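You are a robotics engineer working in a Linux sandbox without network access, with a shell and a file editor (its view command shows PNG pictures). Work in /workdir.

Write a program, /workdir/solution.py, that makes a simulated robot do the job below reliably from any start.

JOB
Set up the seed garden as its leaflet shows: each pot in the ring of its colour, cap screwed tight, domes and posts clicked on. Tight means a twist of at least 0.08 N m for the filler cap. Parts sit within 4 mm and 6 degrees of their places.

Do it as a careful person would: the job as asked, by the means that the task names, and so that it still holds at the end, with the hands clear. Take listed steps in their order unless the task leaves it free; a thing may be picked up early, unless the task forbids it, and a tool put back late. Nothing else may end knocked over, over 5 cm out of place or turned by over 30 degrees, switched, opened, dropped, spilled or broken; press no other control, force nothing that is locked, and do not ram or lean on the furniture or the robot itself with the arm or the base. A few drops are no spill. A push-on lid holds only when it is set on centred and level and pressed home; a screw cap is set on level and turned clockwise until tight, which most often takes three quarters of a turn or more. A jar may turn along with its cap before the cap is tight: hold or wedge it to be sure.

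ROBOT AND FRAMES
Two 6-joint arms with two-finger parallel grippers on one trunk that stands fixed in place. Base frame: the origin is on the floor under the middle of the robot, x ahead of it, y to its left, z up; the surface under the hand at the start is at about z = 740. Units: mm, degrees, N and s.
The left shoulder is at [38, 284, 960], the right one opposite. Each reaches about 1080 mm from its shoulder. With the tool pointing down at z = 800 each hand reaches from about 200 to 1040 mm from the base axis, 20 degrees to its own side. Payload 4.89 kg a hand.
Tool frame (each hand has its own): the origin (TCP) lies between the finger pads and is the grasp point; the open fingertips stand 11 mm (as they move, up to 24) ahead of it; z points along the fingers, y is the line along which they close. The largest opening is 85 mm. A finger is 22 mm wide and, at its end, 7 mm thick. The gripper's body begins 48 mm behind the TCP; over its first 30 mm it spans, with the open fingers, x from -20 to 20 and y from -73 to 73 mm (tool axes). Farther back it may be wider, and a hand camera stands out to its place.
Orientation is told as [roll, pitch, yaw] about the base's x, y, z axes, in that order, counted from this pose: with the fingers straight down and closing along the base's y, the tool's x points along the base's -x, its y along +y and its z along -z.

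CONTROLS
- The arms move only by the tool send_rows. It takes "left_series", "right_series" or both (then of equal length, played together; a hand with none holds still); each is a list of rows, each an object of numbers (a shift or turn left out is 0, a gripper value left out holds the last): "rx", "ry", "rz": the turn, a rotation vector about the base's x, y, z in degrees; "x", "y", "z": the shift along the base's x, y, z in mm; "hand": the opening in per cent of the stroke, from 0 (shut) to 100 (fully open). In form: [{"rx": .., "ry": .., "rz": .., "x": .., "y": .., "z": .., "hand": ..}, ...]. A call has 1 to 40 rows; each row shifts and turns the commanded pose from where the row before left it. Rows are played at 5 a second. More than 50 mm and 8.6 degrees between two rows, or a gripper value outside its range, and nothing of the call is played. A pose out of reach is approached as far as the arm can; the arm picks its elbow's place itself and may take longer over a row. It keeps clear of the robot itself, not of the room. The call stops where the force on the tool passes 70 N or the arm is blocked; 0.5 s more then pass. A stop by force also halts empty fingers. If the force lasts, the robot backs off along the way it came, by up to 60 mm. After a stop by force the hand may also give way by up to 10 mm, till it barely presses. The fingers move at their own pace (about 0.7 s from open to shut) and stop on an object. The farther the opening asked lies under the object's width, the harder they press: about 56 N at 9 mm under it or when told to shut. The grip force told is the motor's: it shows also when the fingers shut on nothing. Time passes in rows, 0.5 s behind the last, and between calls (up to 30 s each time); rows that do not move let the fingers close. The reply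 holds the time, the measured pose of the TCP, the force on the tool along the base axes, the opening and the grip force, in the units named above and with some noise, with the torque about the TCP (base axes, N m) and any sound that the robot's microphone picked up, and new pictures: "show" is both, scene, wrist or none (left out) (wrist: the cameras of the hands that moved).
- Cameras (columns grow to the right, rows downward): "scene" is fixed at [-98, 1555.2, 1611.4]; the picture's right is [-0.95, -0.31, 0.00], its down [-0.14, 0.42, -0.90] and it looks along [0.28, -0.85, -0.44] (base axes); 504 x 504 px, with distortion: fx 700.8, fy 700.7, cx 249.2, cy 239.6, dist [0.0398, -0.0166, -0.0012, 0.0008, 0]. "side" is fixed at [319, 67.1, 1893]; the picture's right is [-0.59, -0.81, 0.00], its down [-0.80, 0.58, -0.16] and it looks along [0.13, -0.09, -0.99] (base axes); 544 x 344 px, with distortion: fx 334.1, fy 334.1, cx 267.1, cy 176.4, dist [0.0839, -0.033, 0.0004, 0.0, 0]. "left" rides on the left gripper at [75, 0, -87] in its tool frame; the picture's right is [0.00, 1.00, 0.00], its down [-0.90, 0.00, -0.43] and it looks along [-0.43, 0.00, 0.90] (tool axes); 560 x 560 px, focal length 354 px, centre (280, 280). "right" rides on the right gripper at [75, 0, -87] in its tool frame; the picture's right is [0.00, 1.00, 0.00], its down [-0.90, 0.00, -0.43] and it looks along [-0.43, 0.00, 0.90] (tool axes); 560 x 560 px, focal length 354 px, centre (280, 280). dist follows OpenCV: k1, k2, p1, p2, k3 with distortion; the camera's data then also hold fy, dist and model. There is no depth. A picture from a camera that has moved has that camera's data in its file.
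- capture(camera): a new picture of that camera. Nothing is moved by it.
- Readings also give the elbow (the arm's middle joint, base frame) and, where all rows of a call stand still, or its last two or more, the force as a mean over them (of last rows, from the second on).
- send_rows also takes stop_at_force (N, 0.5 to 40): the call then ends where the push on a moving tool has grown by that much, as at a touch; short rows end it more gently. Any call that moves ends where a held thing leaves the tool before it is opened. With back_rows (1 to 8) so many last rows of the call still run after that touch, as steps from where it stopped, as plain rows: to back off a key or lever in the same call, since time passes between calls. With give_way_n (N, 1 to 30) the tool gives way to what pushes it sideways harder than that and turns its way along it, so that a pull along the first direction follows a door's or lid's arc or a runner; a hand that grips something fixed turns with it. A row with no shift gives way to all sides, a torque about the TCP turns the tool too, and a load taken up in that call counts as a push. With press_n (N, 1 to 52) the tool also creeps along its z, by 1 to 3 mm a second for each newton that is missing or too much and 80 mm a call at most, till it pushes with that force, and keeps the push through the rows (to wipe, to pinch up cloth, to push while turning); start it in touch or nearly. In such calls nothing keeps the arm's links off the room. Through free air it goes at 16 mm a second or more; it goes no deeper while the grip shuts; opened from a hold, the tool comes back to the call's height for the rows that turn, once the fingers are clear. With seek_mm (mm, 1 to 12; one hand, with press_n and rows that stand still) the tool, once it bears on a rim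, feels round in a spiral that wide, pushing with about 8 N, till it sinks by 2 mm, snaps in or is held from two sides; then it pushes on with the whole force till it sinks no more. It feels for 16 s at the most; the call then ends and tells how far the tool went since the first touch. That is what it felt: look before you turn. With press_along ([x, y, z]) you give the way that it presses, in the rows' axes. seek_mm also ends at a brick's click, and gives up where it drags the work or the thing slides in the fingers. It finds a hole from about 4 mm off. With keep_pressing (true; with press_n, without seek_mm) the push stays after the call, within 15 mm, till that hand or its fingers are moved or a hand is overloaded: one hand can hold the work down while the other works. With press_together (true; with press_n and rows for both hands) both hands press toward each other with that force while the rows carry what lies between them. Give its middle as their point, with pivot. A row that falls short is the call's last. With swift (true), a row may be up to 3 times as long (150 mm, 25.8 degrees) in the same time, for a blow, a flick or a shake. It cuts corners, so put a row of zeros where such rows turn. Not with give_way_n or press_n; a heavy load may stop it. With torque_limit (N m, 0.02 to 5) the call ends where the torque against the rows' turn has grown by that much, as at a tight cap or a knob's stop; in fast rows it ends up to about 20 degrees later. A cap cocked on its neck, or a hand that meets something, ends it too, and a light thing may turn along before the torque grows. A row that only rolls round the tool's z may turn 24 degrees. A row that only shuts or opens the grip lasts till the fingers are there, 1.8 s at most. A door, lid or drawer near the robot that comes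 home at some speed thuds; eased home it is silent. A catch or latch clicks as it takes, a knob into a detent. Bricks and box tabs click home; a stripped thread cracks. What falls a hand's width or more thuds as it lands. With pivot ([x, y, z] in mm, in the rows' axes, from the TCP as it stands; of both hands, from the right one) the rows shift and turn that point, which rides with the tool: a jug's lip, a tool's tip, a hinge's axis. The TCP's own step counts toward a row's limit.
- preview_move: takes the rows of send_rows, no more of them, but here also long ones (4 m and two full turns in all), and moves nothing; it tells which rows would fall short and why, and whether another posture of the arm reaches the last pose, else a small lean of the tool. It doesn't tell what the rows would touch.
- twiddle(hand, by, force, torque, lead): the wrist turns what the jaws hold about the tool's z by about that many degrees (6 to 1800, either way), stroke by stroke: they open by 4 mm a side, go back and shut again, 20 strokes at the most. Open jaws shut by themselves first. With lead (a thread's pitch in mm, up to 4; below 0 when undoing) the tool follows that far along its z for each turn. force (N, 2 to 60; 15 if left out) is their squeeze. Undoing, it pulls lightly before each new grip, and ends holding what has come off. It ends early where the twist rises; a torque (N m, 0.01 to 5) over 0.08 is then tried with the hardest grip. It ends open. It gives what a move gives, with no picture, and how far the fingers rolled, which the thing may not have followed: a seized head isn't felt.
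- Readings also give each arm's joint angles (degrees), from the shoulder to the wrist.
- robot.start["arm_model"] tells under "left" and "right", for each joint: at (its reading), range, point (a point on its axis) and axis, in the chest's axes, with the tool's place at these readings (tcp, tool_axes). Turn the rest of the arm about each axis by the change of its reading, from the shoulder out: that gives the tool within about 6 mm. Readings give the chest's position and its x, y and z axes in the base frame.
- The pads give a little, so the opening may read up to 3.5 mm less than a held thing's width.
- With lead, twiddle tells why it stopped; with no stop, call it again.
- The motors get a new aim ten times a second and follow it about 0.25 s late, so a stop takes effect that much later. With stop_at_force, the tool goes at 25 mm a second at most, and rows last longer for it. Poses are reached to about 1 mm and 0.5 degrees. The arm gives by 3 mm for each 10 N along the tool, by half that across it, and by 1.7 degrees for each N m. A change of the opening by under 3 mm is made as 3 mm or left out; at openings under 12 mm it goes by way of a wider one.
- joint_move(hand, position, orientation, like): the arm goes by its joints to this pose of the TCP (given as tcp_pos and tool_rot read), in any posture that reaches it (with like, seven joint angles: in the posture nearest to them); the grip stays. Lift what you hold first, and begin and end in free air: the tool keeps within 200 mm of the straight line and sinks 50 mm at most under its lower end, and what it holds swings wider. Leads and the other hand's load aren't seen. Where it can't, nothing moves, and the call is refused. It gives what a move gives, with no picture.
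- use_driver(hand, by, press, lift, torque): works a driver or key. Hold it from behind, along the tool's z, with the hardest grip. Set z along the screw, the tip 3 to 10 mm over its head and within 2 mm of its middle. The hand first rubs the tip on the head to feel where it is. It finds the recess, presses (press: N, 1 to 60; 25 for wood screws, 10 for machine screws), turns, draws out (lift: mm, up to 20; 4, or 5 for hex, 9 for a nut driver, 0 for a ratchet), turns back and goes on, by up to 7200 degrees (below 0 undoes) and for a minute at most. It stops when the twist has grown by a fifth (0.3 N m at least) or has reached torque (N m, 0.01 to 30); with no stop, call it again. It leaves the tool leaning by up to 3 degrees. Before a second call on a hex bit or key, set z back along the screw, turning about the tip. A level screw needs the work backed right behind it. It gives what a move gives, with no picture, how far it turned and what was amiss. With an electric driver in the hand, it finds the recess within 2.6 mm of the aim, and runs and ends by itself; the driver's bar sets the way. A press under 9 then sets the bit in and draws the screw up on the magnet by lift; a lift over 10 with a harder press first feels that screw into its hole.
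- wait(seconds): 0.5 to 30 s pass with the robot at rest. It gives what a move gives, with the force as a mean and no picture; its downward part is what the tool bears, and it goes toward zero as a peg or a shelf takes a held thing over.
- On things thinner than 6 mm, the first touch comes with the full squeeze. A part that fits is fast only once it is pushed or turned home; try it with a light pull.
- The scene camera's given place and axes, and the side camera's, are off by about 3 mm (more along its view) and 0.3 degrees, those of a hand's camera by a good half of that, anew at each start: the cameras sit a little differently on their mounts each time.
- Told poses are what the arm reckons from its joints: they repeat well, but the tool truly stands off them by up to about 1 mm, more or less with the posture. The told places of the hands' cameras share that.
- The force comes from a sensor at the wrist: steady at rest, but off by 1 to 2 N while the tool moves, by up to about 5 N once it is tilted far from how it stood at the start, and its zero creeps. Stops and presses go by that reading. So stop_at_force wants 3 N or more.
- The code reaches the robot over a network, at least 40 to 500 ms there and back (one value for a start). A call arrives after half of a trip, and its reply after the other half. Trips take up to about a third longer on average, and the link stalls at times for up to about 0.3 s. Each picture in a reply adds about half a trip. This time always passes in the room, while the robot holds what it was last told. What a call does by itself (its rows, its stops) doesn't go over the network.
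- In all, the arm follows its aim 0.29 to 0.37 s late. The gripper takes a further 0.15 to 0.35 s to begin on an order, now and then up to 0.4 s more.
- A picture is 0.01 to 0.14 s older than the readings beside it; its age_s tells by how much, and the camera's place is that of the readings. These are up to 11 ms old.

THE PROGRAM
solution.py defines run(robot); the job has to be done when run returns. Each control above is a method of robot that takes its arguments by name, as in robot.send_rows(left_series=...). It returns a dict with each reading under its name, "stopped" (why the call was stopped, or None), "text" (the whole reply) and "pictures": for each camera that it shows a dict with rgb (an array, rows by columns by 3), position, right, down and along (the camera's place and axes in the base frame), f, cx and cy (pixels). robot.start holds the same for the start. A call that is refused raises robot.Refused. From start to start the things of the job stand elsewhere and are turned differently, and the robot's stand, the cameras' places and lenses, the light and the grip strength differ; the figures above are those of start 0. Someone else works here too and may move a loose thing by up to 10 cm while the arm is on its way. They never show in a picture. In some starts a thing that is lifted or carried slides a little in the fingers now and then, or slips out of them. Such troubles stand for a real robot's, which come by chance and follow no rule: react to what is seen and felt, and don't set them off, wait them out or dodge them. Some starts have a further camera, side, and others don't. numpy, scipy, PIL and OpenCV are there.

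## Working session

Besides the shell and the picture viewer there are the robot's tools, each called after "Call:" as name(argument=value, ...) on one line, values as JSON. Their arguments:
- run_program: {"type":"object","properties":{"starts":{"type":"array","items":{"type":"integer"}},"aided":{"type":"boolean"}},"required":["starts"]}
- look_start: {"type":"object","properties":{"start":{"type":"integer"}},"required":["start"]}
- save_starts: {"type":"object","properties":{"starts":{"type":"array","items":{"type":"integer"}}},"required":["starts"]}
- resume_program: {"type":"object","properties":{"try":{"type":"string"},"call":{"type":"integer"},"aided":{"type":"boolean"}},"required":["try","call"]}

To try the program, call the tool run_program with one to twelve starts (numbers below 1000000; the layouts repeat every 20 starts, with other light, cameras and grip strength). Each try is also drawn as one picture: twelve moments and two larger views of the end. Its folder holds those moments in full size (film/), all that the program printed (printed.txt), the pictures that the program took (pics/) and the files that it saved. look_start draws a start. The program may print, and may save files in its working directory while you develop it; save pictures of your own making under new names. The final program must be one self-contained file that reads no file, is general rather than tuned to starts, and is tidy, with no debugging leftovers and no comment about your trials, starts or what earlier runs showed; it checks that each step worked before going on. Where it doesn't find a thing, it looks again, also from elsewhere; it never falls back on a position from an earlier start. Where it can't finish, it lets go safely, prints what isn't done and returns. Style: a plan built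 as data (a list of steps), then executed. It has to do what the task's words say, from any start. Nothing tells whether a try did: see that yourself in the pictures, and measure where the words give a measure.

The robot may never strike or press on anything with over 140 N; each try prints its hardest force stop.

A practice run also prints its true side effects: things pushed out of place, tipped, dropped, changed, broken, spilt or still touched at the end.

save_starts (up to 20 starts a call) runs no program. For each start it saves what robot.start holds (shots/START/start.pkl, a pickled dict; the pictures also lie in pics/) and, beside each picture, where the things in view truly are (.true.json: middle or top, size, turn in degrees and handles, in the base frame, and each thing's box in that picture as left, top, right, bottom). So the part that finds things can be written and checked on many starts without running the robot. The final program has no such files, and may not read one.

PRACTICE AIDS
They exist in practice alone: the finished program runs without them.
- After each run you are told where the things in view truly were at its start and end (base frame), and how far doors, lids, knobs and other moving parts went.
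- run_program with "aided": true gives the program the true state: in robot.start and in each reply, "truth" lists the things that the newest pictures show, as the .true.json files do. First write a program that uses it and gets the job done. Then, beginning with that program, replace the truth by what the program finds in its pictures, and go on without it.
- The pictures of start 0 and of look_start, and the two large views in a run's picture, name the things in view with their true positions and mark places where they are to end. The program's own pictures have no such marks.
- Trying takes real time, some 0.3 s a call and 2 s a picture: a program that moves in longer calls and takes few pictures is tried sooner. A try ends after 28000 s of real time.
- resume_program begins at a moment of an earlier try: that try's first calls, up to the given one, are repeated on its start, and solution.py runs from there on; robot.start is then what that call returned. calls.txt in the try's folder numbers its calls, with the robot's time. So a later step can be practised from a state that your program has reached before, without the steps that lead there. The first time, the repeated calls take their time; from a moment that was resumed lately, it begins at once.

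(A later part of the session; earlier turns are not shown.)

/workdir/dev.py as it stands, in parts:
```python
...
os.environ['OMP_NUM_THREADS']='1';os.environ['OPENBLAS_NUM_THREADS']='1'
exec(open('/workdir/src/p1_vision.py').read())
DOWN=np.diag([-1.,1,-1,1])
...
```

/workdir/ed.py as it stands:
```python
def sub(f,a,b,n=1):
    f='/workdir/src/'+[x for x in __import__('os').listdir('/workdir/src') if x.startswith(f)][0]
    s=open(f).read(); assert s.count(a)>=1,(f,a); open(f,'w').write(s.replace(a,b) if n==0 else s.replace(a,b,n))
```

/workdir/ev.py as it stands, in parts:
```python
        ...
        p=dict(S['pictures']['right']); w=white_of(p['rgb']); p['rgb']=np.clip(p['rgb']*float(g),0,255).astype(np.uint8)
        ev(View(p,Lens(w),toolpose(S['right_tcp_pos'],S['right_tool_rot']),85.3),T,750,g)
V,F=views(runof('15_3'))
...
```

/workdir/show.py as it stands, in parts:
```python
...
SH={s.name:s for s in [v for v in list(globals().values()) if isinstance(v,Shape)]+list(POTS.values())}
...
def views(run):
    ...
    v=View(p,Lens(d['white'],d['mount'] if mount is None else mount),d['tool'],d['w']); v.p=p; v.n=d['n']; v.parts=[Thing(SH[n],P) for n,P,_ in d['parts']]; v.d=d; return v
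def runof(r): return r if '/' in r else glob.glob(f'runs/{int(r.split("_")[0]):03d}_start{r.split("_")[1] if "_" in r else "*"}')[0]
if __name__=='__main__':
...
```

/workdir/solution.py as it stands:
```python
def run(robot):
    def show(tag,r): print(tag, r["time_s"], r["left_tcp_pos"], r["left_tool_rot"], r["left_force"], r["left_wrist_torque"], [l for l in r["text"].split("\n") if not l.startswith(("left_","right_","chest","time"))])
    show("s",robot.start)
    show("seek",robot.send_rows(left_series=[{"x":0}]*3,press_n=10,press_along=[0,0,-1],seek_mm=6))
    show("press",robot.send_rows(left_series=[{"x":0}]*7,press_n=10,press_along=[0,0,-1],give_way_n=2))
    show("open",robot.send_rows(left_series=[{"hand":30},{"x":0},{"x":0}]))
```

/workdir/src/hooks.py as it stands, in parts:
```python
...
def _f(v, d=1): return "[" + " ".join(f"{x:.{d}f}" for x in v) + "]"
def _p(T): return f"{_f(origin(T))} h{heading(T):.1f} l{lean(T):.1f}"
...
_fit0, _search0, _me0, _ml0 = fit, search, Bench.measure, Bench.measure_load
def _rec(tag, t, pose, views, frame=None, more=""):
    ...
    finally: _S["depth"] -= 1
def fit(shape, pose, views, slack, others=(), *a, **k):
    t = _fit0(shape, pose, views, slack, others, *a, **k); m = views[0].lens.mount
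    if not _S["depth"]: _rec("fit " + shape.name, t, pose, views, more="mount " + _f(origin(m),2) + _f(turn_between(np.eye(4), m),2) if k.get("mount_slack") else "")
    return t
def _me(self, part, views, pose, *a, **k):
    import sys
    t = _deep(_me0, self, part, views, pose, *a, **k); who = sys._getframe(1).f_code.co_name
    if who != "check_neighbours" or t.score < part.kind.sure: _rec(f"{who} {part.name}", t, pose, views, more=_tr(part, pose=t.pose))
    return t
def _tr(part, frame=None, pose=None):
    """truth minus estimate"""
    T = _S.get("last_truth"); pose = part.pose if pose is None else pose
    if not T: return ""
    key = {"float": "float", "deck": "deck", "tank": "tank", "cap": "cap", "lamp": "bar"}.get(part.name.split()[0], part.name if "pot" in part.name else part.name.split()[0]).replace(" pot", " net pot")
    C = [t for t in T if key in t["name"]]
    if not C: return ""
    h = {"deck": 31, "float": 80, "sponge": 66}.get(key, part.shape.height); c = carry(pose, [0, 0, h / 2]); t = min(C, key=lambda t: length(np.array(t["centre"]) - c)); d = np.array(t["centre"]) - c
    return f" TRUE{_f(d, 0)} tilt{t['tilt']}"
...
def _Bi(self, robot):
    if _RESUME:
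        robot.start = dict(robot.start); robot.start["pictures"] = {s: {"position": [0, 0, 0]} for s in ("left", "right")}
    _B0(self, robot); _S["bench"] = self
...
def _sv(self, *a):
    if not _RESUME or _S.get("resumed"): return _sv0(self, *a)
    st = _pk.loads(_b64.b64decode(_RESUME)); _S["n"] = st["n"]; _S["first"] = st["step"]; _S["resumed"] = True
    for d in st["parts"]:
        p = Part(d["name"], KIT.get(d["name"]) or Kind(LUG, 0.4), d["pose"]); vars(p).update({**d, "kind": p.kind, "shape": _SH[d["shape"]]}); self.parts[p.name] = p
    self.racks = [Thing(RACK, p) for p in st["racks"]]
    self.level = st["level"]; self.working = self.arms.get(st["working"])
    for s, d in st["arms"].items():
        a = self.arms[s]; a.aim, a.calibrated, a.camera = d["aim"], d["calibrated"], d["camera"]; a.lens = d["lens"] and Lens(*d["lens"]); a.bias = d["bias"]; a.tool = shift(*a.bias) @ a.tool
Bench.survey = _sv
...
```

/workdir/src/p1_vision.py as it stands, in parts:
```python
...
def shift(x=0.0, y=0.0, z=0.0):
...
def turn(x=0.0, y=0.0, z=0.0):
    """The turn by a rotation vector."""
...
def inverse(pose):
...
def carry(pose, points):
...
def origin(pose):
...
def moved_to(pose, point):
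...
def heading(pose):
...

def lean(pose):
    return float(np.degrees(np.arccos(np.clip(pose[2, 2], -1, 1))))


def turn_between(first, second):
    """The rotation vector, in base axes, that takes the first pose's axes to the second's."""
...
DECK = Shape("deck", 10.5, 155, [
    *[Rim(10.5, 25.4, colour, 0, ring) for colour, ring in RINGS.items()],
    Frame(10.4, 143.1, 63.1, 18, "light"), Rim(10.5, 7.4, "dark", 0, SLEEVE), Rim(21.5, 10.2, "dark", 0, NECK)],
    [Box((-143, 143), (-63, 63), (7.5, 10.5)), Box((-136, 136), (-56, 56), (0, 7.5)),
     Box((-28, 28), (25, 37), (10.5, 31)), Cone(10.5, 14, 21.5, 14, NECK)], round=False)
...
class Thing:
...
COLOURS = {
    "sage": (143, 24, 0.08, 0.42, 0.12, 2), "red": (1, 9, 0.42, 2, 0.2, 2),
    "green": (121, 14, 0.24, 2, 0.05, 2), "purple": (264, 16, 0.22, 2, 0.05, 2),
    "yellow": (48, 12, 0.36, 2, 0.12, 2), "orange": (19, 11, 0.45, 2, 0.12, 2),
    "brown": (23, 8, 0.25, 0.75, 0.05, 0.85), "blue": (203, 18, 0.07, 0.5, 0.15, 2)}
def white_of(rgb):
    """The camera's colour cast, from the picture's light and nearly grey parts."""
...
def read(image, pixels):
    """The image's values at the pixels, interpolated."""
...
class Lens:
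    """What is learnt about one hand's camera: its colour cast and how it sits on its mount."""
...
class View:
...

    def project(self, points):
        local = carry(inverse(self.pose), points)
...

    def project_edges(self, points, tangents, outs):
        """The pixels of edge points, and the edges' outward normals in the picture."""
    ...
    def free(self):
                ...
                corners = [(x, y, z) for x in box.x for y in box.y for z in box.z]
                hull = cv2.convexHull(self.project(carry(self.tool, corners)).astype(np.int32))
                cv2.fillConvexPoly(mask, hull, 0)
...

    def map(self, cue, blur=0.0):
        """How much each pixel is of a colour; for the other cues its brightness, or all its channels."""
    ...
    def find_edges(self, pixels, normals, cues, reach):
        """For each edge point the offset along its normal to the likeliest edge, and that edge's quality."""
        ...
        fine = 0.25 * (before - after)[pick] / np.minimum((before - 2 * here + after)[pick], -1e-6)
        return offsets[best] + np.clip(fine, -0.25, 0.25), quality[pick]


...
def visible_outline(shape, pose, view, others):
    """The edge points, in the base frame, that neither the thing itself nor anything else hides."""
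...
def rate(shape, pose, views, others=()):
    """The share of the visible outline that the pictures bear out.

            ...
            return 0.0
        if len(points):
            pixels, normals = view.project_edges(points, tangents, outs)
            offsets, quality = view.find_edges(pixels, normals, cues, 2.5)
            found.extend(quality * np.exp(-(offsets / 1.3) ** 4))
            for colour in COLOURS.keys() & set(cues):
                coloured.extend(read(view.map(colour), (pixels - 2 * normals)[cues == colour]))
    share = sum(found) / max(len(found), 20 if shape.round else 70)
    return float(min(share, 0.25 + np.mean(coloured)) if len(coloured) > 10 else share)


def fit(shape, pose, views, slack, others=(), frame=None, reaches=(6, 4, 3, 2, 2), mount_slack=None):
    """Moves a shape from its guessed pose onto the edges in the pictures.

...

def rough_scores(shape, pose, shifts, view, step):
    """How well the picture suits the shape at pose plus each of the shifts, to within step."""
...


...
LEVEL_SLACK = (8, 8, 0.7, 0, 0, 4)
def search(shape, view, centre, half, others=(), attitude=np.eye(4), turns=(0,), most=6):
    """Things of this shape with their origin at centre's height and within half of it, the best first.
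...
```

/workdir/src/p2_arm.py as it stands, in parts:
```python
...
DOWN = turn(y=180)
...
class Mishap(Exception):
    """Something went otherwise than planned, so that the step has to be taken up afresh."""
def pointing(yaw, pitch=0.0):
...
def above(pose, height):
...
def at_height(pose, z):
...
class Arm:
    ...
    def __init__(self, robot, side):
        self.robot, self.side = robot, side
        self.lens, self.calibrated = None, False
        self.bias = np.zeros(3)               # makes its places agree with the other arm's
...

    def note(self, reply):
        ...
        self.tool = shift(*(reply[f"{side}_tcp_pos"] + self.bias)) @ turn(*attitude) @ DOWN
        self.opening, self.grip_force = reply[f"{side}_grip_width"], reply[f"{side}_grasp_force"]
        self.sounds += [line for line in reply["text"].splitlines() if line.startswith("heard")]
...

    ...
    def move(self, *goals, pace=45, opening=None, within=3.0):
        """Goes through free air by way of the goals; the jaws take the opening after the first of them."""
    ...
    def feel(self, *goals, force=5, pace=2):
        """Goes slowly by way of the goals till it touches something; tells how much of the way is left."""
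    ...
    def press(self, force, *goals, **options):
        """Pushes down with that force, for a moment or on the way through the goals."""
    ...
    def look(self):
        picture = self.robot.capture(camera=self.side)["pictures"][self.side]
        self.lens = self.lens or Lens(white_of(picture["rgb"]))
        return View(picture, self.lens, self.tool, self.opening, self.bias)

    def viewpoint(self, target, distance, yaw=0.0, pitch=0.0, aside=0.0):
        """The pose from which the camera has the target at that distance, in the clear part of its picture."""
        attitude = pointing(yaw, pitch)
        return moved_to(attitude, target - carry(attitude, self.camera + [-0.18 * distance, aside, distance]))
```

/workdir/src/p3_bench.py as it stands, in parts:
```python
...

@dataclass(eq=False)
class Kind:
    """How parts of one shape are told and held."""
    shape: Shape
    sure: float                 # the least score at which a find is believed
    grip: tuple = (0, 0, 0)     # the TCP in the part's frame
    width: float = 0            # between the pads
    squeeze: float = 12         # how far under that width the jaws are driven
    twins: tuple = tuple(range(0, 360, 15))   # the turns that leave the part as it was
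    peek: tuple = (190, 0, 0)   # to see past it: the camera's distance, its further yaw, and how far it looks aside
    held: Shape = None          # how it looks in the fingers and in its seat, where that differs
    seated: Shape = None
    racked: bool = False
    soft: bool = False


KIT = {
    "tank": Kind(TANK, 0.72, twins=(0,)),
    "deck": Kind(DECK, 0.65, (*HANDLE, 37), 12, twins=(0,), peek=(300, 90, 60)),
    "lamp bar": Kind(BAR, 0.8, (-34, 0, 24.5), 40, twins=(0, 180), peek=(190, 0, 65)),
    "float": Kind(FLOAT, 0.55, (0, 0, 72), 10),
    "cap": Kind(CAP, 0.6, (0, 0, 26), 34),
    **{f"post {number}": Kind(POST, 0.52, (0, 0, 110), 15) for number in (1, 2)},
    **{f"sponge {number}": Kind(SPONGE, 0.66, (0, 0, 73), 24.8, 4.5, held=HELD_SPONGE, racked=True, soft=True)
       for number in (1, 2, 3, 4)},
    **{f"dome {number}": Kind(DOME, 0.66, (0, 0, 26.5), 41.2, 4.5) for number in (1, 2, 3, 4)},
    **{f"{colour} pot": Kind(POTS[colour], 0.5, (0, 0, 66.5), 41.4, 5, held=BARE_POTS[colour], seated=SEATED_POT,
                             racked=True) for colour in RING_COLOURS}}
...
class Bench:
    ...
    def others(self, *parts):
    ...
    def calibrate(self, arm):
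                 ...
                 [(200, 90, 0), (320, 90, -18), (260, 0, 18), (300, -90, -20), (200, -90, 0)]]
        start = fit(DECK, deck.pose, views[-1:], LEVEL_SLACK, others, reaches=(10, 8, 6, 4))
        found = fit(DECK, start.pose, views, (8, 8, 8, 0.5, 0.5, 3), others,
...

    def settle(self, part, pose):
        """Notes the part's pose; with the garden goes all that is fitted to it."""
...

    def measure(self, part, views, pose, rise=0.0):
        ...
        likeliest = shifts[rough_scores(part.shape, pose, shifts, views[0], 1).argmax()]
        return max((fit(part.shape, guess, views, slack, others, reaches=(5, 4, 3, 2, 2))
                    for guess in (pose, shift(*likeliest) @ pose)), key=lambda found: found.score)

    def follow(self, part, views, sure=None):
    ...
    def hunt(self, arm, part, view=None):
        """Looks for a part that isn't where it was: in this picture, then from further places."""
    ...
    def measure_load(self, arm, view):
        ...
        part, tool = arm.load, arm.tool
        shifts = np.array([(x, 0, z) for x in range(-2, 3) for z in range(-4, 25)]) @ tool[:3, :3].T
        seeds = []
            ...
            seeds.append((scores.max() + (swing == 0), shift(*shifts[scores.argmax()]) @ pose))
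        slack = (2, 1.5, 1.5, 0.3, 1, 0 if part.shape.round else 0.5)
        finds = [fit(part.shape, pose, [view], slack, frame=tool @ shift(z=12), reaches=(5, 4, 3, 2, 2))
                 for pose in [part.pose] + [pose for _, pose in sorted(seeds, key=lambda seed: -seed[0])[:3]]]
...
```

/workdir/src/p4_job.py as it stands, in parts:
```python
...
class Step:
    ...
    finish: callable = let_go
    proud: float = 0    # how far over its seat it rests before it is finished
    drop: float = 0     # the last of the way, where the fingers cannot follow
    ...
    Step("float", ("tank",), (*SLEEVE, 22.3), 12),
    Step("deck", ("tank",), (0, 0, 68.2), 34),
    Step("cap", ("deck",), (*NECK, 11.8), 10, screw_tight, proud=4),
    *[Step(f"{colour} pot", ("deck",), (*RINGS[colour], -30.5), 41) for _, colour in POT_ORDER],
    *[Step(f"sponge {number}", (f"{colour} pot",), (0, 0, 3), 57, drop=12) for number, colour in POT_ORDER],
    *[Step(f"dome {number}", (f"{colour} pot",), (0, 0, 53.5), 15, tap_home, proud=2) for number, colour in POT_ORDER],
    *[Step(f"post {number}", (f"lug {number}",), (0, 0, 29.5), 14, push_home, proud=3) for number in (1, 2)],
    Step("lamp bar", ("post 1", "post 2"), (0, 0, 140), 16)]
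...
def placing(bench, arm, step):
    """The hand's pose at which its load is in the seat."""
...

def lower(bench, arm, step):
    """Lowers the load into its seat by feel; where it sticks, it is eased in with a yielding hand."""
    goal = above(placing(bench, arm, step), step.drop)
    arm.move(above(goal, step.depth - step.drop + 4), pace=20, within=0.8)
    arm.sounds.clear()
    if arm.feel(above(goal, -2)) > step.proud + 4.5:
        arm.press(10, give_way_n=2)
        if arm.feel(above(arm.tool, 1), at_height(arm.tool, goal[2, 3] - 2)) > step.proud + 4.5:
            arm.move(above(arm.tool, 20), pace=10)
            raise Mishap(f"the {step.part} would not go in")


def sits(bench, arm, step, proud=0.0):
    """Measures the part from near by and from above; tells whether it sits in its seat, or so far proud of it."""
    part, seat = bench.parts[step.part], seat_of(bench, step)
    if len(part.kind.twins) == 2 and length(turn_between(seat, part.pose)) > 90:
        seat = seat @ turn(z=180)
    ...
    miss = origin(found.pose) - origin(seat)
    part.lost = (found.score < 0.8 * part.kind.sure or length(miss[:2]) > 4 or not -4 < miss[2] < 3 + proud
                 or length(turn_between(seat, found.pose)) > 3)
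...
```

```bash
cd /workdir && python3 - <<'E'
from ed import sub
s=open('src/p1_vision.py').read()
a=s.index('@dataclass(eq=False)\nclass Lens'); b=s.index('    def project(self, points)')
s=s[:a]+'''@dataclass(eq=False)
class Rig:
    """What is learnt about one arm and its camera."""
    mount: np.ndarray                                             # the camera in the tool frame
    skew: np.ndarray = field(default_factory=lambda: np.eye(4))   # the hand's lean that its readings don't tell
    lift: float = 0.0                                             # makes its heights agree with the other arm's
    white: np.ndarray = None                                      # the camera's colour cast

    def tool(self, reading):
        return moved_to(self.skew @ reading, origin(reading) + [0, 0, self.lift])


class View:
    """A picture of a hand's camera, with the hand's pose and opening at that time."""

    def __init__(self, picture, rig, reading, opening):
        self.rig, self.reading, self.opening = rig, reading, opening
        self.focal, self.middle = picture["f"], np.array([picture["cx"], picture["cy"]]) - 0.5
        balanced = np.minimum(picture["rgb"] * (rig.white.max() / rig.white / 255), 1)
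        self.rgb = cv2.GaussianBlur(balanced.astype(np.float32), (0, 0), 0.7)
        self.maps = {}

    @property
    def pose(self):
        return self.rig.tool(self.reading) @ self.rig.mount

'''+s[b:]
s=s.replace("self.project(carry(self.tool, corners))","self.project(carry(self.rig.tool(self.reading), corners))")
s=s.replace('''        return offsets[best] + np.clip(fine, -0.25, 0.25), quality[pick]
''','''        inside, outside = (np.clip((read(self.rgb, line[pick] + side * normals).min(axis=1) - 0.93) / 0.06, 0, 1)
                           for side in (-3, 3))   # overexposed white spreads over its edge
        return offsets[best] + np.clip(fine, -0.25, 0.25) + 0.55 * (outside - inside), quality[pick]
''')
a=s.index('def fit(shape'); b=s.index('def rough_scores')
s=s[:a]+'''def match(shape, pose, view, others, reach):
    """The visible edge points, their normals in the picture, and the offsets and qualities of the edges found."""
    points, tangents, outs, cues = visible_outline(shape, pose, view, others)
    pixels, normals = view.project_edges(points, tangents, outs)
    return points, normals, *view.find_edges(pixels, normals, cues, reach)


def robust_step(rows, misses, weights, prior, reach):
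    """The step in some unknowns that best explains the misses, heedless of outliers.

    The unknowns are counted in their own likely sizes, and stand at prior now."""
    step = np.zeros(len(prior))
    for tolerance in np.geomspace(reach, max(reach / 5, 0.45), 6):
        weight = weights / (1 + ((misses - rows @ step) / tolerance) ** 2) ** 1.5
        stiffness = rows.T @ (weight[:, None] * rows) + np.eye(len(prior))
        step = np.linalg.solve(stiffness, rows.T @ (weight * misses) - prior)
    return step


def fit(shape, pose, views, slack, others=(), frame=None, reaches=(5, 4, 3, 2, 2)):
    """Moves a shape from its guessed pose onto the edges in the pictures.

    slack: how far it may shift and turn along and about the axes of frame (by default the base's
    axes at the shape's origin)."""
    frame = shift(*origin(pose)) if frame is None else frame
    guess, change = pose, np.zeros(6)
    for reach in reaches:
        evidence = []
        for view in views:
            points, normals, offsets, quality = match(shape, pose, view, others, reach)
            local = carry(inverse(view.pose), points)
            push = np.c_[normals, -np.sum(normals * local[:, :2], axis=1) / local[:, 2]] * view.focal / local[:, 2:]
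            push = push @ view.pose[:3, :3].T @ frame[:3, :3]
            twist = np.radians(np.cross(carry(inverse(frame), points), push))
            evidence.append((np.c_[push, twist] * slack, offsets, quality))
        change += robust_step(*map(np.concatenate, zip(*evidence)), change, reach)
        pose = frame @ shift(*(change * slack)[:3]) @ turn(*(change * slack)[3:]) @ inverse(frame) @ guess
    return Thing(shape, pose, rate(shape, pose, views, others))


def fit_rig(shape, pose, views, others):
    """Fits the camera's mount and the arm's skew to pictures of a level thing from several sides.

    Gives the thing's pose, and its score in the picture that bears it out least."""
    rig, mount, skew = views[0].rig, views[0].rig.mount, views[0].rig.skew
    slack = np.r_[8, 8, 8, 3, 3, 3, 3, 0.3, 0.3, 0.3, 0.5, 0.5, np.full(3 * len(views), 0.4)]

    def assume(change):
        """Sets the rig accordingly; gives the thing's pose for each picture, as the readings err a little."""
        place, spin, offset, tilt, lean, errors = np.split(change * slack, [3, 4, 7, 10, 12])
        rig.mount, rig.skew = mount @ shift(*offset) @ turn(*tilt), turn(*lean) @ skew
        return [shift(*place + error) @ pose @ turn(z=spin[0]) for error in errors.reshape(-1, 3)]

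    def across(change):
        """Where the matched points come to lie in the pictures, measured along their normals."""
        return np.concatenate([np.sum(view.project(carry(seen, own)) * normal, axis=1)
                               for view, seen, own, normal in zip(views, assume(change), owns, normals)])

    change = np.zeros(len(slack))
    for reach in (10, 8, 6, 4, 3, 2, 2):
        poses = assume(change)
        points, normals, offsets, quality = zip(*(match(shape, seen, view, others, reach)
                                                  for seen, view in zip(poses, views)))
        owns = [carry(inverse(seen), matched) for seen, matched in zip(poses, points)]
        rows = np.array([across(change + nudge) - across(change) for nudge in 0.01 * np.eye(len(slack))]).T / 0.01
        change += robust_step(rows, np.concatenate(offsets), np.concatenate(quality), change, reach)
    poses = assume(change)
    score = min(rate(shape, seen, [view], others) for seen, view in zip(poses, views))
    return Thing(shape, np.mean(poses, axis=0), score)


'''+s[b:]
s=s.replace('''        if len(points):
            pixels, normals = view.project_edges(points, tangents, outs)
            offsets, quality = view.find_edges(pixels, normals, cues, 2.5)
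            found.extend(quality * np.exp(-(offsets / 1.3) ** 4))
            for colour in COLOURS.keys() & set(cues):
                coloured.extend(read(view.map(colour), (pixels - 2 * normals)[cues == colour]))
''','''        pixels, normals = view.project_edges(points, tangents, outs)
        offsets, quality = view.find_edges(pixels, normals, cues, 2.5)
        found.extend(quality * np.exp(-(offsets / 1.3) ** 4))
        for colour in COLOURS.keys() & set(cues):
            coloured.extend(read(view.map(colour), (pixels - 2 * normals)[cues == colour]))
''')
s=s.replace('''def lean(pose):
    return float(np.degrees(np.arccos(np.clip(pose[2, 2], -1, 1))))


''','')
open('src/p1_vision.py','w').write(s)

s=open('src/p2_arm.py').read()
a=s.index('        self.lens, self.calibrated'); b=s.index('        self.opening, self.grip_force')
s=s[:a]+'''        self.rig, self.calibrated = Rig(np.eye(4)), False
        self.load, self.in_hand = None, None  # the part in the fingers and its pose in the tool frame
        self.sounds = []
        self.note(robot.start)
        self.aim = self.tool
        picture = robot.start["pictures"][side]
        axes = Rotation.from_matrix(np.array([picture["right"], picture["down"], picture["along"]]).T)
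        self.rig.mount = inverse(self.tool) @ shift(*picture["position"]) @ turn(*axes.as_rotvec(degrees=True))

    @property
    def tool(self):
        return self.rig.tool(self.reading)

    def note(self, reply):
        side = self.side
        attitude = Rotation.from_euler("xyz", reply[f"{side}_tool_rot"], degrees=True).as_rotvec(degrees=True)
        self.reading = shift(*reply[f"{side}_tcp_pos"]) @ turn(*attitude) @ DOWN
'''+s[b:]
s=s.replace('''        self.lens = self.lens or Lens(white_of(picture["rgb"]))
        return View(picture, self.lens, self.tool, self.opening, self.bias)
''','''        if self.rig.white is None:
            self.rig.white = white_of(picture["rgb"])
        return View(picture, self.rig, self.reading, self.opening)
''')
s=s.replace('''        attitude = pointing(yaw, pitch)
        return moved_to(attitude, target - carry(attitude, self.camera + [-0.18 * distance, aside, distance]))''','''        attitude, ahead = pointing(yaw, pitch), [-0.18 * distance, aside, distance]
        return moved_to(attitude, target - carry(attitude, origin(self.rig.mount) + ahead))''')
open('src/p2_arm.py','w').write(s)

s=open('src/p3_bench.py').read()
a=s.index('        start = fit(DECK, deck.pose'); b=s.index('    def settle')
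s=s[:a]+'''        before = replace(arm.rig)
        found = fit_rig(DECK, fit(DECK, deck.pose, views[-1:], LEVEL_SLACK, others, reaches=(10, 8, 6, 4)).pose,
                        views, others)
        if found.score < 0.6:
            arm.rig.mount, arm.rig.skew = before.mount, before.skew
            self.hunt(arm, deck, views[-1])
            raise Mishap("the pictures of the deck don't agree")
        if any(other.calibrated for other in self.arms.values()):
            arm.rig.lift = deck.pose[2, 3] - found.pose[2, 3]
        else:
            self.level = found.pose[2, 3]
            for thing in self.others():
                thing.pose = at_height(thing.pose, self.level)
        self.settle(deck, at_height(found.pose, deck.pose[2, 3]))
        arm.aim, arm.calibrated = arm.tool, True

'''+s[b:]
s=s.replace(', reaches=(5, 4, 3, 2, 2))\n                    for guess',')\n                    for guess').replace(', frame=tool @ shift(z=12), reaches=(5, 4, 3, 2, 2))',', frame=tool @ shift(z=12))')
s=s.replace("for x in range(-2, 3) for z in range(-4, 25)","for x in (-1, 0, 1) for z in range(-4, 25)").replace("slack = (2, 1.5, 1.5, 0.3, 1, 0 if","slack = (0.8, 0.8, 3, 0.3, 1, 0 if")
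open('src/p3_bench.py','w').write(s)

sub('p4','''    proud: float = 0    # how far over its seat it rests before it is finished''','''    proud: float = 6    # how far over its seat it may come to rest before it is finished''')
sub('p4','(0, 0, 68.2), 34)','(0, 0, 68.2), 34, proud=2.5)')
sub('p4','screw_tight, proud=4)','screw_tight)')
sub('p4','tap_home, proud=2)','tap_home, proud=4.5)')
sub('p4','push_home, proud=3)','push_home)')
s=open('src/p4_job.py').read()
a=s.index('def lower('); b=s.index('def sits(')
s=s[:a]+'''def lower(bench, arm, step):
    """Lowers the load into its seat by feel.  Where it sticks, the hand yields to it, and then feels round."""
    goal = above(placing(bench, arm, step), step.drop)
    arm.move(above(goal, step.depth - step.drop + 4), pace=20, within=0.8)
    arm.sounds.clear()
    for way_out in (None, {"give_way_n": 2}, {"seek_mm": 6}):
        if way_out:
            arm.press(10, **way_out)
        arm.feel(above(arm.tool, 1), at_height(arm.tool if way_out else goal, goal[2, 3] - 3))
        if arm.tool[2, 3] - goal[2, 3] < step.proud:
            return
    arm.move(above(arm.tool, 20), pace=10)
    raise Mishap(f"the {step.part} would not go in")


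'''+s[b:]
s=s.replace("not -4 < miss[2] < 3 + proud","not -4 < miss[2] < proud").replace("def sits(bench, arm, step, proud=0.0)","def sits(bench, arm, step, proud=3.0)")
open('src/p4_job.py','w').write(s)
E
grep -n "lens\|bias\|\.camera\|lean(" src/*.py dev.py show.py rescore.py | cut -c1-170
```

```text
src/hooks.py:8:def _p(T): return f"{_f(origin(T))} h{heading(T):.1f} l{lean(T):.1f}"
src/hooks.py:35:    _S["views"].append(dict(n=v.n, side=self.side, told=v.told, tool=v.tool, w=v.opening, white=v.lens.white, mount=v.lens.mount, f=v.focal, mid=v.middle,
src/hooks.py:44:    _log(f"     {tag} {ns} {t.score:.2f} {_p(t.pose)} d{_f(d)} {more}"); _S["fits"].append((ns, _sn(t.shape), t.pose, t.score, views[0].lens.mount))
src/hooks.py:50:    t = _fit0(shape, pose, views, slack, others, *a, **k); m = views[0].lens.mount
src/hooks.py:78:        if t.score > 0.4: _S["fits"].append(([view.n], _sn(shape), t.pose, t.score, view.lens.mount))
src/hooks.py:85:        arms={s: dict(aim=a.aim, bias=a.bias, lens=a.lens and (a.lens.white, a.lens.mount), calibrated=a.calibrated, camera=a.camera) for s, a in b.arms.i
src/hooks.py:100:        a = self.arms[s]; a.aim, a.calibrated, a.camera = d["aim"], d["calibrated"], d["camera"]; a.lens = d["lens"] and Lens(*d["lens"]); a.bias = d["bi
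dev.py:7:def load(f,lens=None):
dev.py:9:    if lens is None:
dev.py:10:        lens=Lens(p['white'] if 'white' in p else white_of(p['rgb']))
dev.py:11:        if 'mount' in p: lens.mount=p['mount']
dev.py:12:    v=View(p,lens,p['tool'] if 'tool' in p else toolpose(p['tcp'],p['rot']),p.get('w',85.3)); v.p=p; return v
```

```bash
cd /workdir && python3 - <<'E'
s=open('src/hooks.py').read()
s=s.replace('def _p(T)','def lean(T): return float(np.degrees(np.arccos(np.clip(T[2, 2], -1, 1))))\ndef _p(T)')
s=s.replace('told=v.told, tool=v.tool, w=v.opening, white=v.lens.white, mount=v.lens.mount,','tool=v.reading, w=v.opening, rig=dict(vars(v.rig)),')
s=s.replace('t.score, views[0].lens.mount))','t.score, dict(vars(views[0].rig))))').replace('t.score, view.lens.mount))','t.score, dict(vars(view.rig))))')
a=s.index('def fit(shape'); b=s.index('def _me(')
s=s[:a]+'''def fit(shape, pose, views, slack, others=(), *a, **k):
    t = _fit0(shape, pose, views, slack, others, *a, **k)
    if not _S["depth"]: _rec("fit " + shape.name, t, pose, views)
    return t
_fr0 = fit_rig
def fit_rig(shape, pose, views, others):
    m0 = views[0].rig.mount; t = _fr0(shape, pose, views, others); m = inverse(m0) @ views[0].rig.mount
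    _rec("rig", t, pose, views, more="mount " + _f(origin(m),2) + _f(turn_between(np.eye(4), m),2) + " skew " + _f(turn_between(np.eye(4), views[0].rig.skew),2) + _tr(_S["bench"].parts["deck"], pose=t.pose))
    return t
'''+s[b:]
s=s.replace('dict(aim=a.aim, bias=a.bias, lens=a.lens and (a.lens.white, a.lens.mount), calibrated=a.calibrated, camera=a.camera)','dict(aim=a.aim, rig=dict(vars(a.rig)), calibrated=a.calibrated)')
s=s.replace('''a.aim, a.calibrated, a.camera = d["aim"], d["calibrated"], d["camera"]; a.lens = d["lens"] and Lens(*d["lens"]); a.bias = d["bias"]; a.tool = shift(*a.bias) @ a.tool''','''a.aim, a.calibrated, a.rig = d["aim"], d["calibrated"], Rig(**d["rig"])''')
s=s.replace('{"position": [0, 0, 0]}','{"position": [0, 0, 0], "right": [1, 0, 0], "down": [0, 1, 0], "along": [0, 0, 1]}')
s=s.replace('h = {"deck": 31,','h = {"deck": 29,')
open('src/hooks.py','w').write(s)
s=open('show.py').read()
a=s.index('def mk('); b=s.index('def runof')
s=s[:a]+'''N=shift(75.08,0,-87.1); N[:3,:3]=Rotation.from_matrix(np.array([[0,1,0],[-.9026,0,-.4305],[-.4305,0,.9026]]).T).as_matrix()
def mk(d,rig=None):
    p=dict(f=d['f'],cx=d['mid'][0]+.5,cy=d['mid'][1]+.5,rgb=np.array(Image.open(d['file']).convert('RGB')))
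    if 'rig' in d: rig=Rig(**(rig or d['rig']))
    else: rig=Rig(inverse(d['tool'])@d['told']@(d['mount'] if rig is None else rig),white=d['white'])
    v=View(p,rig,d['tool'],d['w']); v.p=p; v.n=d['n']; v.parts=[Thing(SH[n],P) for n,P,_ in d['parts']]; v.d=d; return v
'''+s[b:]
open('show.py','w').write(s)
s=open('ev.py').read()
s=s.replace("View(p,Lens(w),toolpose","View(p,Rig(N,white=w),toolpose")
open('ev.py','w').write(s)
E
cat > t2.py <<'E'
import sys
exec(open('/workdir/show.py').read().split("if __name__")[0])
np.set_printoptions(suppress=True,precision=2,linewidth=200,floatmode='fixed')
for r in sys.argv[1:]:
    V,F=views(runof(r))
    for f in F:
        if len(f[0])==5:
            vs=[mk(V[n]) for n in f[0]]; rig=Rig(N,white=vs[0].rig.white)
            for v in vs: v.rig=rig
            oth=[p for p in vs[0].parts if p.shape is not DECK]; t0=time.time()
            start=fit(DECK,shift(*origin(f[2]))@turn(z=heading(f[2])),vs[-1:],LEVEL_SLACK,oth,reaches=(10,8,6,4))
            t=fit_rig(DECK,start.pose,vs,oth)
            tr=[x for x in vs[0].d['truth'] if 'deck' in x['name']][0]; m=inverse(N)@rig.mount
            print(r,vs[0].d['side'][0],f'{t.score:.2f} {time.time()-t0:.1f}s','TRUE',np.array(tr['centre'])-carry(t.pose,[0,0,14.5]),f"dh {tr['yaw']-heading(t.pose):.1f}",origin(m),turn_between(np.eye(4),m),turn_between(np.eye(4),rig.skew))
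E
python3 t2.py 21_12 21_3 21_4 21_6 15_5 19_2; python3 ev.py | tail -12; python3 build.py dev
```

```text
21_12 l 0.98 1.2s TRUE [ 0.33 -0.93  0.75] dh -0.4 [-2.02 -0.02 -4.14] [-0.02  0.31 -0.26] [0.34 0.43 0.00]
21_3 l 0.99 1.2s TRUE [-0.41  0.23 -0.31] dh 0.3 [ 1.29  0.14 -3.87] [-0.14 -0.05 -0.10] [-0.05 -0.01  0.00]
21_3 r 0.99 1.8s TRUE [ 0.56 -0.26  0.51] dh 0.2 [-0.60 -0.32 -0.08] [-0.00  0.05 -0.02] [-0.03  0.09  0.00]
21_4 l 0.99 1.2s TRUE [-0.06  0.07  0.20] dh 0.5 [1.57 0.12 2.18] [ 0.04  0.03 -0.14] [0.00 0.01 0.00]
21_4 r 0.99 1.8s TRUE [0.08 0.10 0.11] dh 0.2 [ 0.06  0.77 -0.51] [-0.04  0.04  0.01] [0.00 0.07 0.00]
21_6 l 0.98 1.2s TRUE [-0.15 -0.02 -0.22] dh -0.4 [ 0.46 -1.50  1.67] [ 0.07 -0.02 -0.04] [-0.09 -0.01  0.00]
21_6 r 0.99 1.8s TRUE [-0.33 -0.02 -0.57] dh 0.3 [-0.92 -0.13  3.79] [ 0.02 -0.05  0.00] [ 0.03 -0.05  0.00]
15_5 l 0.96 1.3s TRUE [ 0.16 -0.34 -0.38] dh -0.3 [-2.56  0.12  0.08] [ 0.01  0.03 -0.07] [ 0.03 -0.04  0.00]
15_5 r 0.99 1.9s TRUE [-0.37 -0.34 -0.05] dh 0.4 [-0.68 -0.30 -0.14] [-0.02 -0.14 -0.15] [ 0.04 -0.09  0.00]
19_2 l 0.99 1.3s TRUE [-0.21 -0.18  0.36] dh -0.6 [-0.35 -0.25 -0.65] [-0.02  0.01  0.04] [ 0.08 -0.04  0.00]
19_2 r 0.96 1.9s TRUE [-0.43 -0.01 -0.15] dh -0.5 [ 0.63  1.36 -0.18] [-0.02  0.11  0.01] [0.02 0.04 0.00]
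('s3', 'seed sponge', 'f') 4 [0. 0. 0.] 0.0
('s3', 'seed sponge', 't') 14 [0.88 0.89 0.89 0.89] 0.92
('s3', 'sprouting dome', 'f') 4 [0. 0. 0.] 0.0
('s3', 'sprouting dome', 't') 11 [0.   0.83 0.85 0.85] 0.96
(1, 'seed sponge', 'f') 20 [0.51 0.42 0.39] 0.36
(1, 'seed sponge', 't') 33 [0.87 0.88 0.89 0.92] 0.95
(1, 'sprouting dome', 'f') 20 [0.45 0.41 0.41] 0.0
(1, 'sprouting dome', 't') 16 [0.97 0.99 1.   1.  ] 1.0
(1.6, 'seed sponge', 'f') 20 [0.56 0.54 0.51] 0.43
(1.6, 'seed sponge', 't') 33 [0.87 0.89 0.89 0.89] 0.95
(1.6, 'sprouting dome', 'f') 20 [0.61 0.46 0.44] 0.0
(1.6, 'sprouting dome', 't') 16 [0.   0.97 0.99 0.99] 1.0
```

```bash
cd /workdir && python3 -c "
from ed import sub
sub('p3','if found.score < 0.6:','if found.score < 0.7:')" && python3 build.py dev && cat > stats.py <<'E'
import sys,re,glob,collections,numpy as np
S=collections.defaultdict(list); ev=[]
for r in sys.argv[1:]:
  for d in sorted(glob.glob(f'runs/{int(r.split("_")[0]):03d}_start'+(r.split('_')[1] if '_' in r else '*'))):
    step=''
    for l in open(d+'/log.txt'):
        m=re.match(r'== step (\d+) (.*?) ->',l)
        if m: step=m[2]
        m=re.match(r'\s+(follow|load|sits) ([a-z ]+?)(?: \d)? \[([\d, ]+)\] ([\d.]+) ',l)
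        if m:
            nm=m[2].split()[-1]; t=re.search(r'TRUE\[(.*?)\]',l); t=np.array(t[1].split(),float) if t else np.zeros(3)
            if np.abs(t).max()>40 or nm in('post','lug'): t=t*0
            S[m[1]+(str(len(m[3].split(','))) if m[1]=='sits' else ''),nm].append((float(m[4]),np.hypot(*t[:2]),abs(t[2]),d[5:]+'#'+m[3].split(',')[0]))
            if m[1]=='load':
                dd=np.array(re.search(r' d\[(.*?)\]',l)[1].split(),float)
                if abs(dd[2])>2.5 or abs(dd[0])>2: ev.append(f'{d[5:]} {step} slide {dd} #{m[3]}')
        if 'MISHAP' in l or 'give_way' in l or 'seek_mm' in l or '!!' in l or 'Traceback' in l or 'limit at' in l or 'left the tool' in l or 'thud' in l: ev.append(f'{d[5:]} {step}: '+re.sub(r'\{.press_n.*?-1\],|T\[.*?\]','',l.strip())[:170])
for k in sorted(S):
    a=sorted(S[k]); w=max(a,key=lambda x:x[1]); z=max(a,key=lambda x:x[2])
    print(f'{k[0]:6s}{k[1]:7s} n{len(a):3d} min {a[0][0]:.2f} {a[0][3]:18s} {a[min(2,len(a)-1)][0]:.2f} med {a[len(a)//2][0]:.2f} | xy {w[1]:.1f} {w[3]:18s} z {z[2]:.0f} {z[3]}')
print('\n'.join(ev))
E
python3 stats.py 21_3 21_4 21_6
```

```text
followbar     n  6 min 0.96 021_start6#469     0.98 med 1.00 | xy 1.0 021_start6#469     z 1 021_start6#469
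followcap     n  6 min 0.79 021_start6#65      0.85 med 0.86 | xy 2.2 021_start3#63      z 1 021_start6#65
followdeck    n105 min 0.26 021_start4#463     0.31 med 0.86 | xy 2.2 021_start4#463     z 2 021_start6#476
followdome    n 26 min 0.50 021_start4#325     0.93 med 0.96 | xy 29.8 021_start4#325     z 2 021_start6#342
followfloat   n  6 min 0.84 021_start6#24      0.91 med 0.93 | xy 2.2 021_start4#24      z 1 021_start6#24
followlug     n  6 min 0.47 021_start3#423     0.61 med 0.63 | xy 0.0 021_start3#423     z 0 021_start3#423
followpost    n 18 min 0.73 021_start6#478     0.78 med 0.86 | xy 0.0 021_start6#478     z 0 021_start6#478
followpot     n 48 min 0.56 021_start3#396     0.58 med 0.74 | xy 2.2 021_start6#375     z 1 021_start3#396
followsponge  n 24 min 0.79 021_start4#235     0.82 med 0.88 | xy 2.2 021_start3#265     z 1 021_start6#233
followtank    n  6 min 0.78 021_start4#31      0.80 med 0.80 | xy 2.2 021_start3#31      z 2 021_start6#31
load  bar     n  6 min 0.66 021_start3#472     0.71 med 0.72 | xy 2.2 021_start3#470     z 1 021_start3#472
load  cap     n  6 min 0.48 021_start4#71      0.87 med 0.88 | xy 2.2 021_start3#73      z 1 021_start4#71
load  deck    n  6 min 0.83 021_start4#51      0.90 med 0.91 | xy 2.2 021_start3#53      z 1 021_start6#53
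load  dome    n 24 min 0.72 021_start3#342     0.78 med 0.89 | xy 2.0 021_start3#396     z 2 021_start3#315
load  float   n  6 min 0.68 021_start3#31      0.74 med 0.86 | xy 2.2 021_start3#31      z 2 021_start6#34
load  post    n 12 min 0.67 021_start3#448     0.83 med 0.89 | xy 0.0 021_start3#448     z 0 021_start3#448
load  pot     n 24 min 0.47 021_start4#203     0.51 med 0.65 | xy 2.8 021_start3#190     z 2 021_start6#182
load  sponge  n 24 min 0.85 021_start4#245     0.85 med 0.93 | xy 3.2 021_start3#296     z 3 021_start4#265
sits1 bar     n  3 min 0.95 021_start3#479     0.96 med 0.96 | xy 2.0 021_start4#474     z 1 021_start6#487
sits1 cap     n  3 min 0.90 021_start6#138     0.92 med 0.91 | xy 1.0 021_start6#138     z 2 021_start6#138
sits1 deck    n  3 min 0.97 021_start4#61      1.00 med 0.97 | xy 1.4 021_start4#61      z 2 021_start6#62
sits1 dome    n 12 min 0.66 021_start3#332     0.73 med 0.83 | xy 2.0 021_start3#332     z 1 021_start3#332
sits1 float   n  3 min 0.64 021_start6#43      0.78 med 0.76 | xy 1.4 021_start4#41      z 1 021_start6#43
sits1 post    n  6 min 0.80 021_start3#458     0.83 med 0.87 | xy 0.0 021_start3#458     z 0 021_start3#458
sits1 pot     n 12 min 0.55 021_start4#173     0.74 med 0.89 | xy 2.8 021_start6#230     z 1 021_start4#173
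sits1 sponge  n 12 min 0.81 021_start4#252     0.85 med 0.88 | xy 1.4 021_start4#252     z 2 021_start3#242
sits2 bar     n  3 min 0.89 021_start3#479     0.93 med 0.90 | xy 2.2 021_start3#479     z 0 021_start3#479
sits2 cap     n  3 min 0.69 021_start6#138     0.86 med 0.71 | xy 1.4 021_start6#138     z 0 021_start6#138
sits2 deck    n  3 min 0.98 021_start3#60      0.98 med 0.98 | xy 1.4 021_start3#60      z 2 021_start6#62
sits2 dome    n 12 min 0.69 021_start3#386     0.71 med 0.84 | xy 1.4 021_start3#332     z 2 021_start4#407
sits2 float   n  3 min 0.68 021_start6#43      0.81 med 0.79 | xy 1.4 021_start4#41      z 2 021_start6#43
sits2 post    n  6 min 0.76 021_start3#458     0.84 med 0.85 | xy 0.0 021_start3#458     z 0 021_start3#458
sits2 pot     n 12 min 0.67 021_start4#173     0.67 med 0.73 | xy 2.8 021_start6#230     z 3 021_start4#213
sits2 sponge  n 12 min 0.78 021_start4#232     0.79 med 0.85 | xy 1.4 021_start4#232     z 1 021_start4#232
021_start3 sponge 4: #290 t658 r 3 [20.3] -> [511.8 -160.5 822.2] [0.0 0.1 0.0] F[-0.3 -0.2 0.9]  w21.7 g4.1 stopped in row 3 (right hand): the held thing left the tool; the commanded pose is
021_start3 dome 1: #318 t721 r 7  'give_way_n': 2} -> [510.7 41.9 868.4] [0.3 0.0 -40.6] F[-1.0 -0.6 8.3]  w40.3 g16.9
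021_start3 dome 3: #375 t836 r 7  'give_way_n': 2} -> [498.5 175.7 868.5] [-0.2 0.0 124.6] F[-1.2 -0.1 6.7]  w40.3 g17.9
021_start3 post 1 slide [-2.   1.4  5.4] #423
021_start4 deck slide [-0.2 -0.5  4. ] #51
021_start4 sponge 3 slide [-2.9 -0.1  3.4] #262
021_start4 dome 1: #311 t709 r 7  'give_way_n': 2} -> [495.1 -56.4 868.8] [0.1 0.1 -29.2] F[-0.8 -0.8 8.4]  w40.3 g17.2
021_start4 dome 2: MISHAP the dome 2 has been moved
021_start4 dome 2 slide [-0.4 -0.6 -5.4] #337
021_start4 dome 2: #343 t778 r 7  'give_way_n': 2} -> [494.3 9.9 864.6] [0.2 0.7 -44.1] F[0.4 -0.7 7.6]  w40.3 g17.1
021_start6 sponge 4 slide [-1.6  0.2  3. ] #301
```

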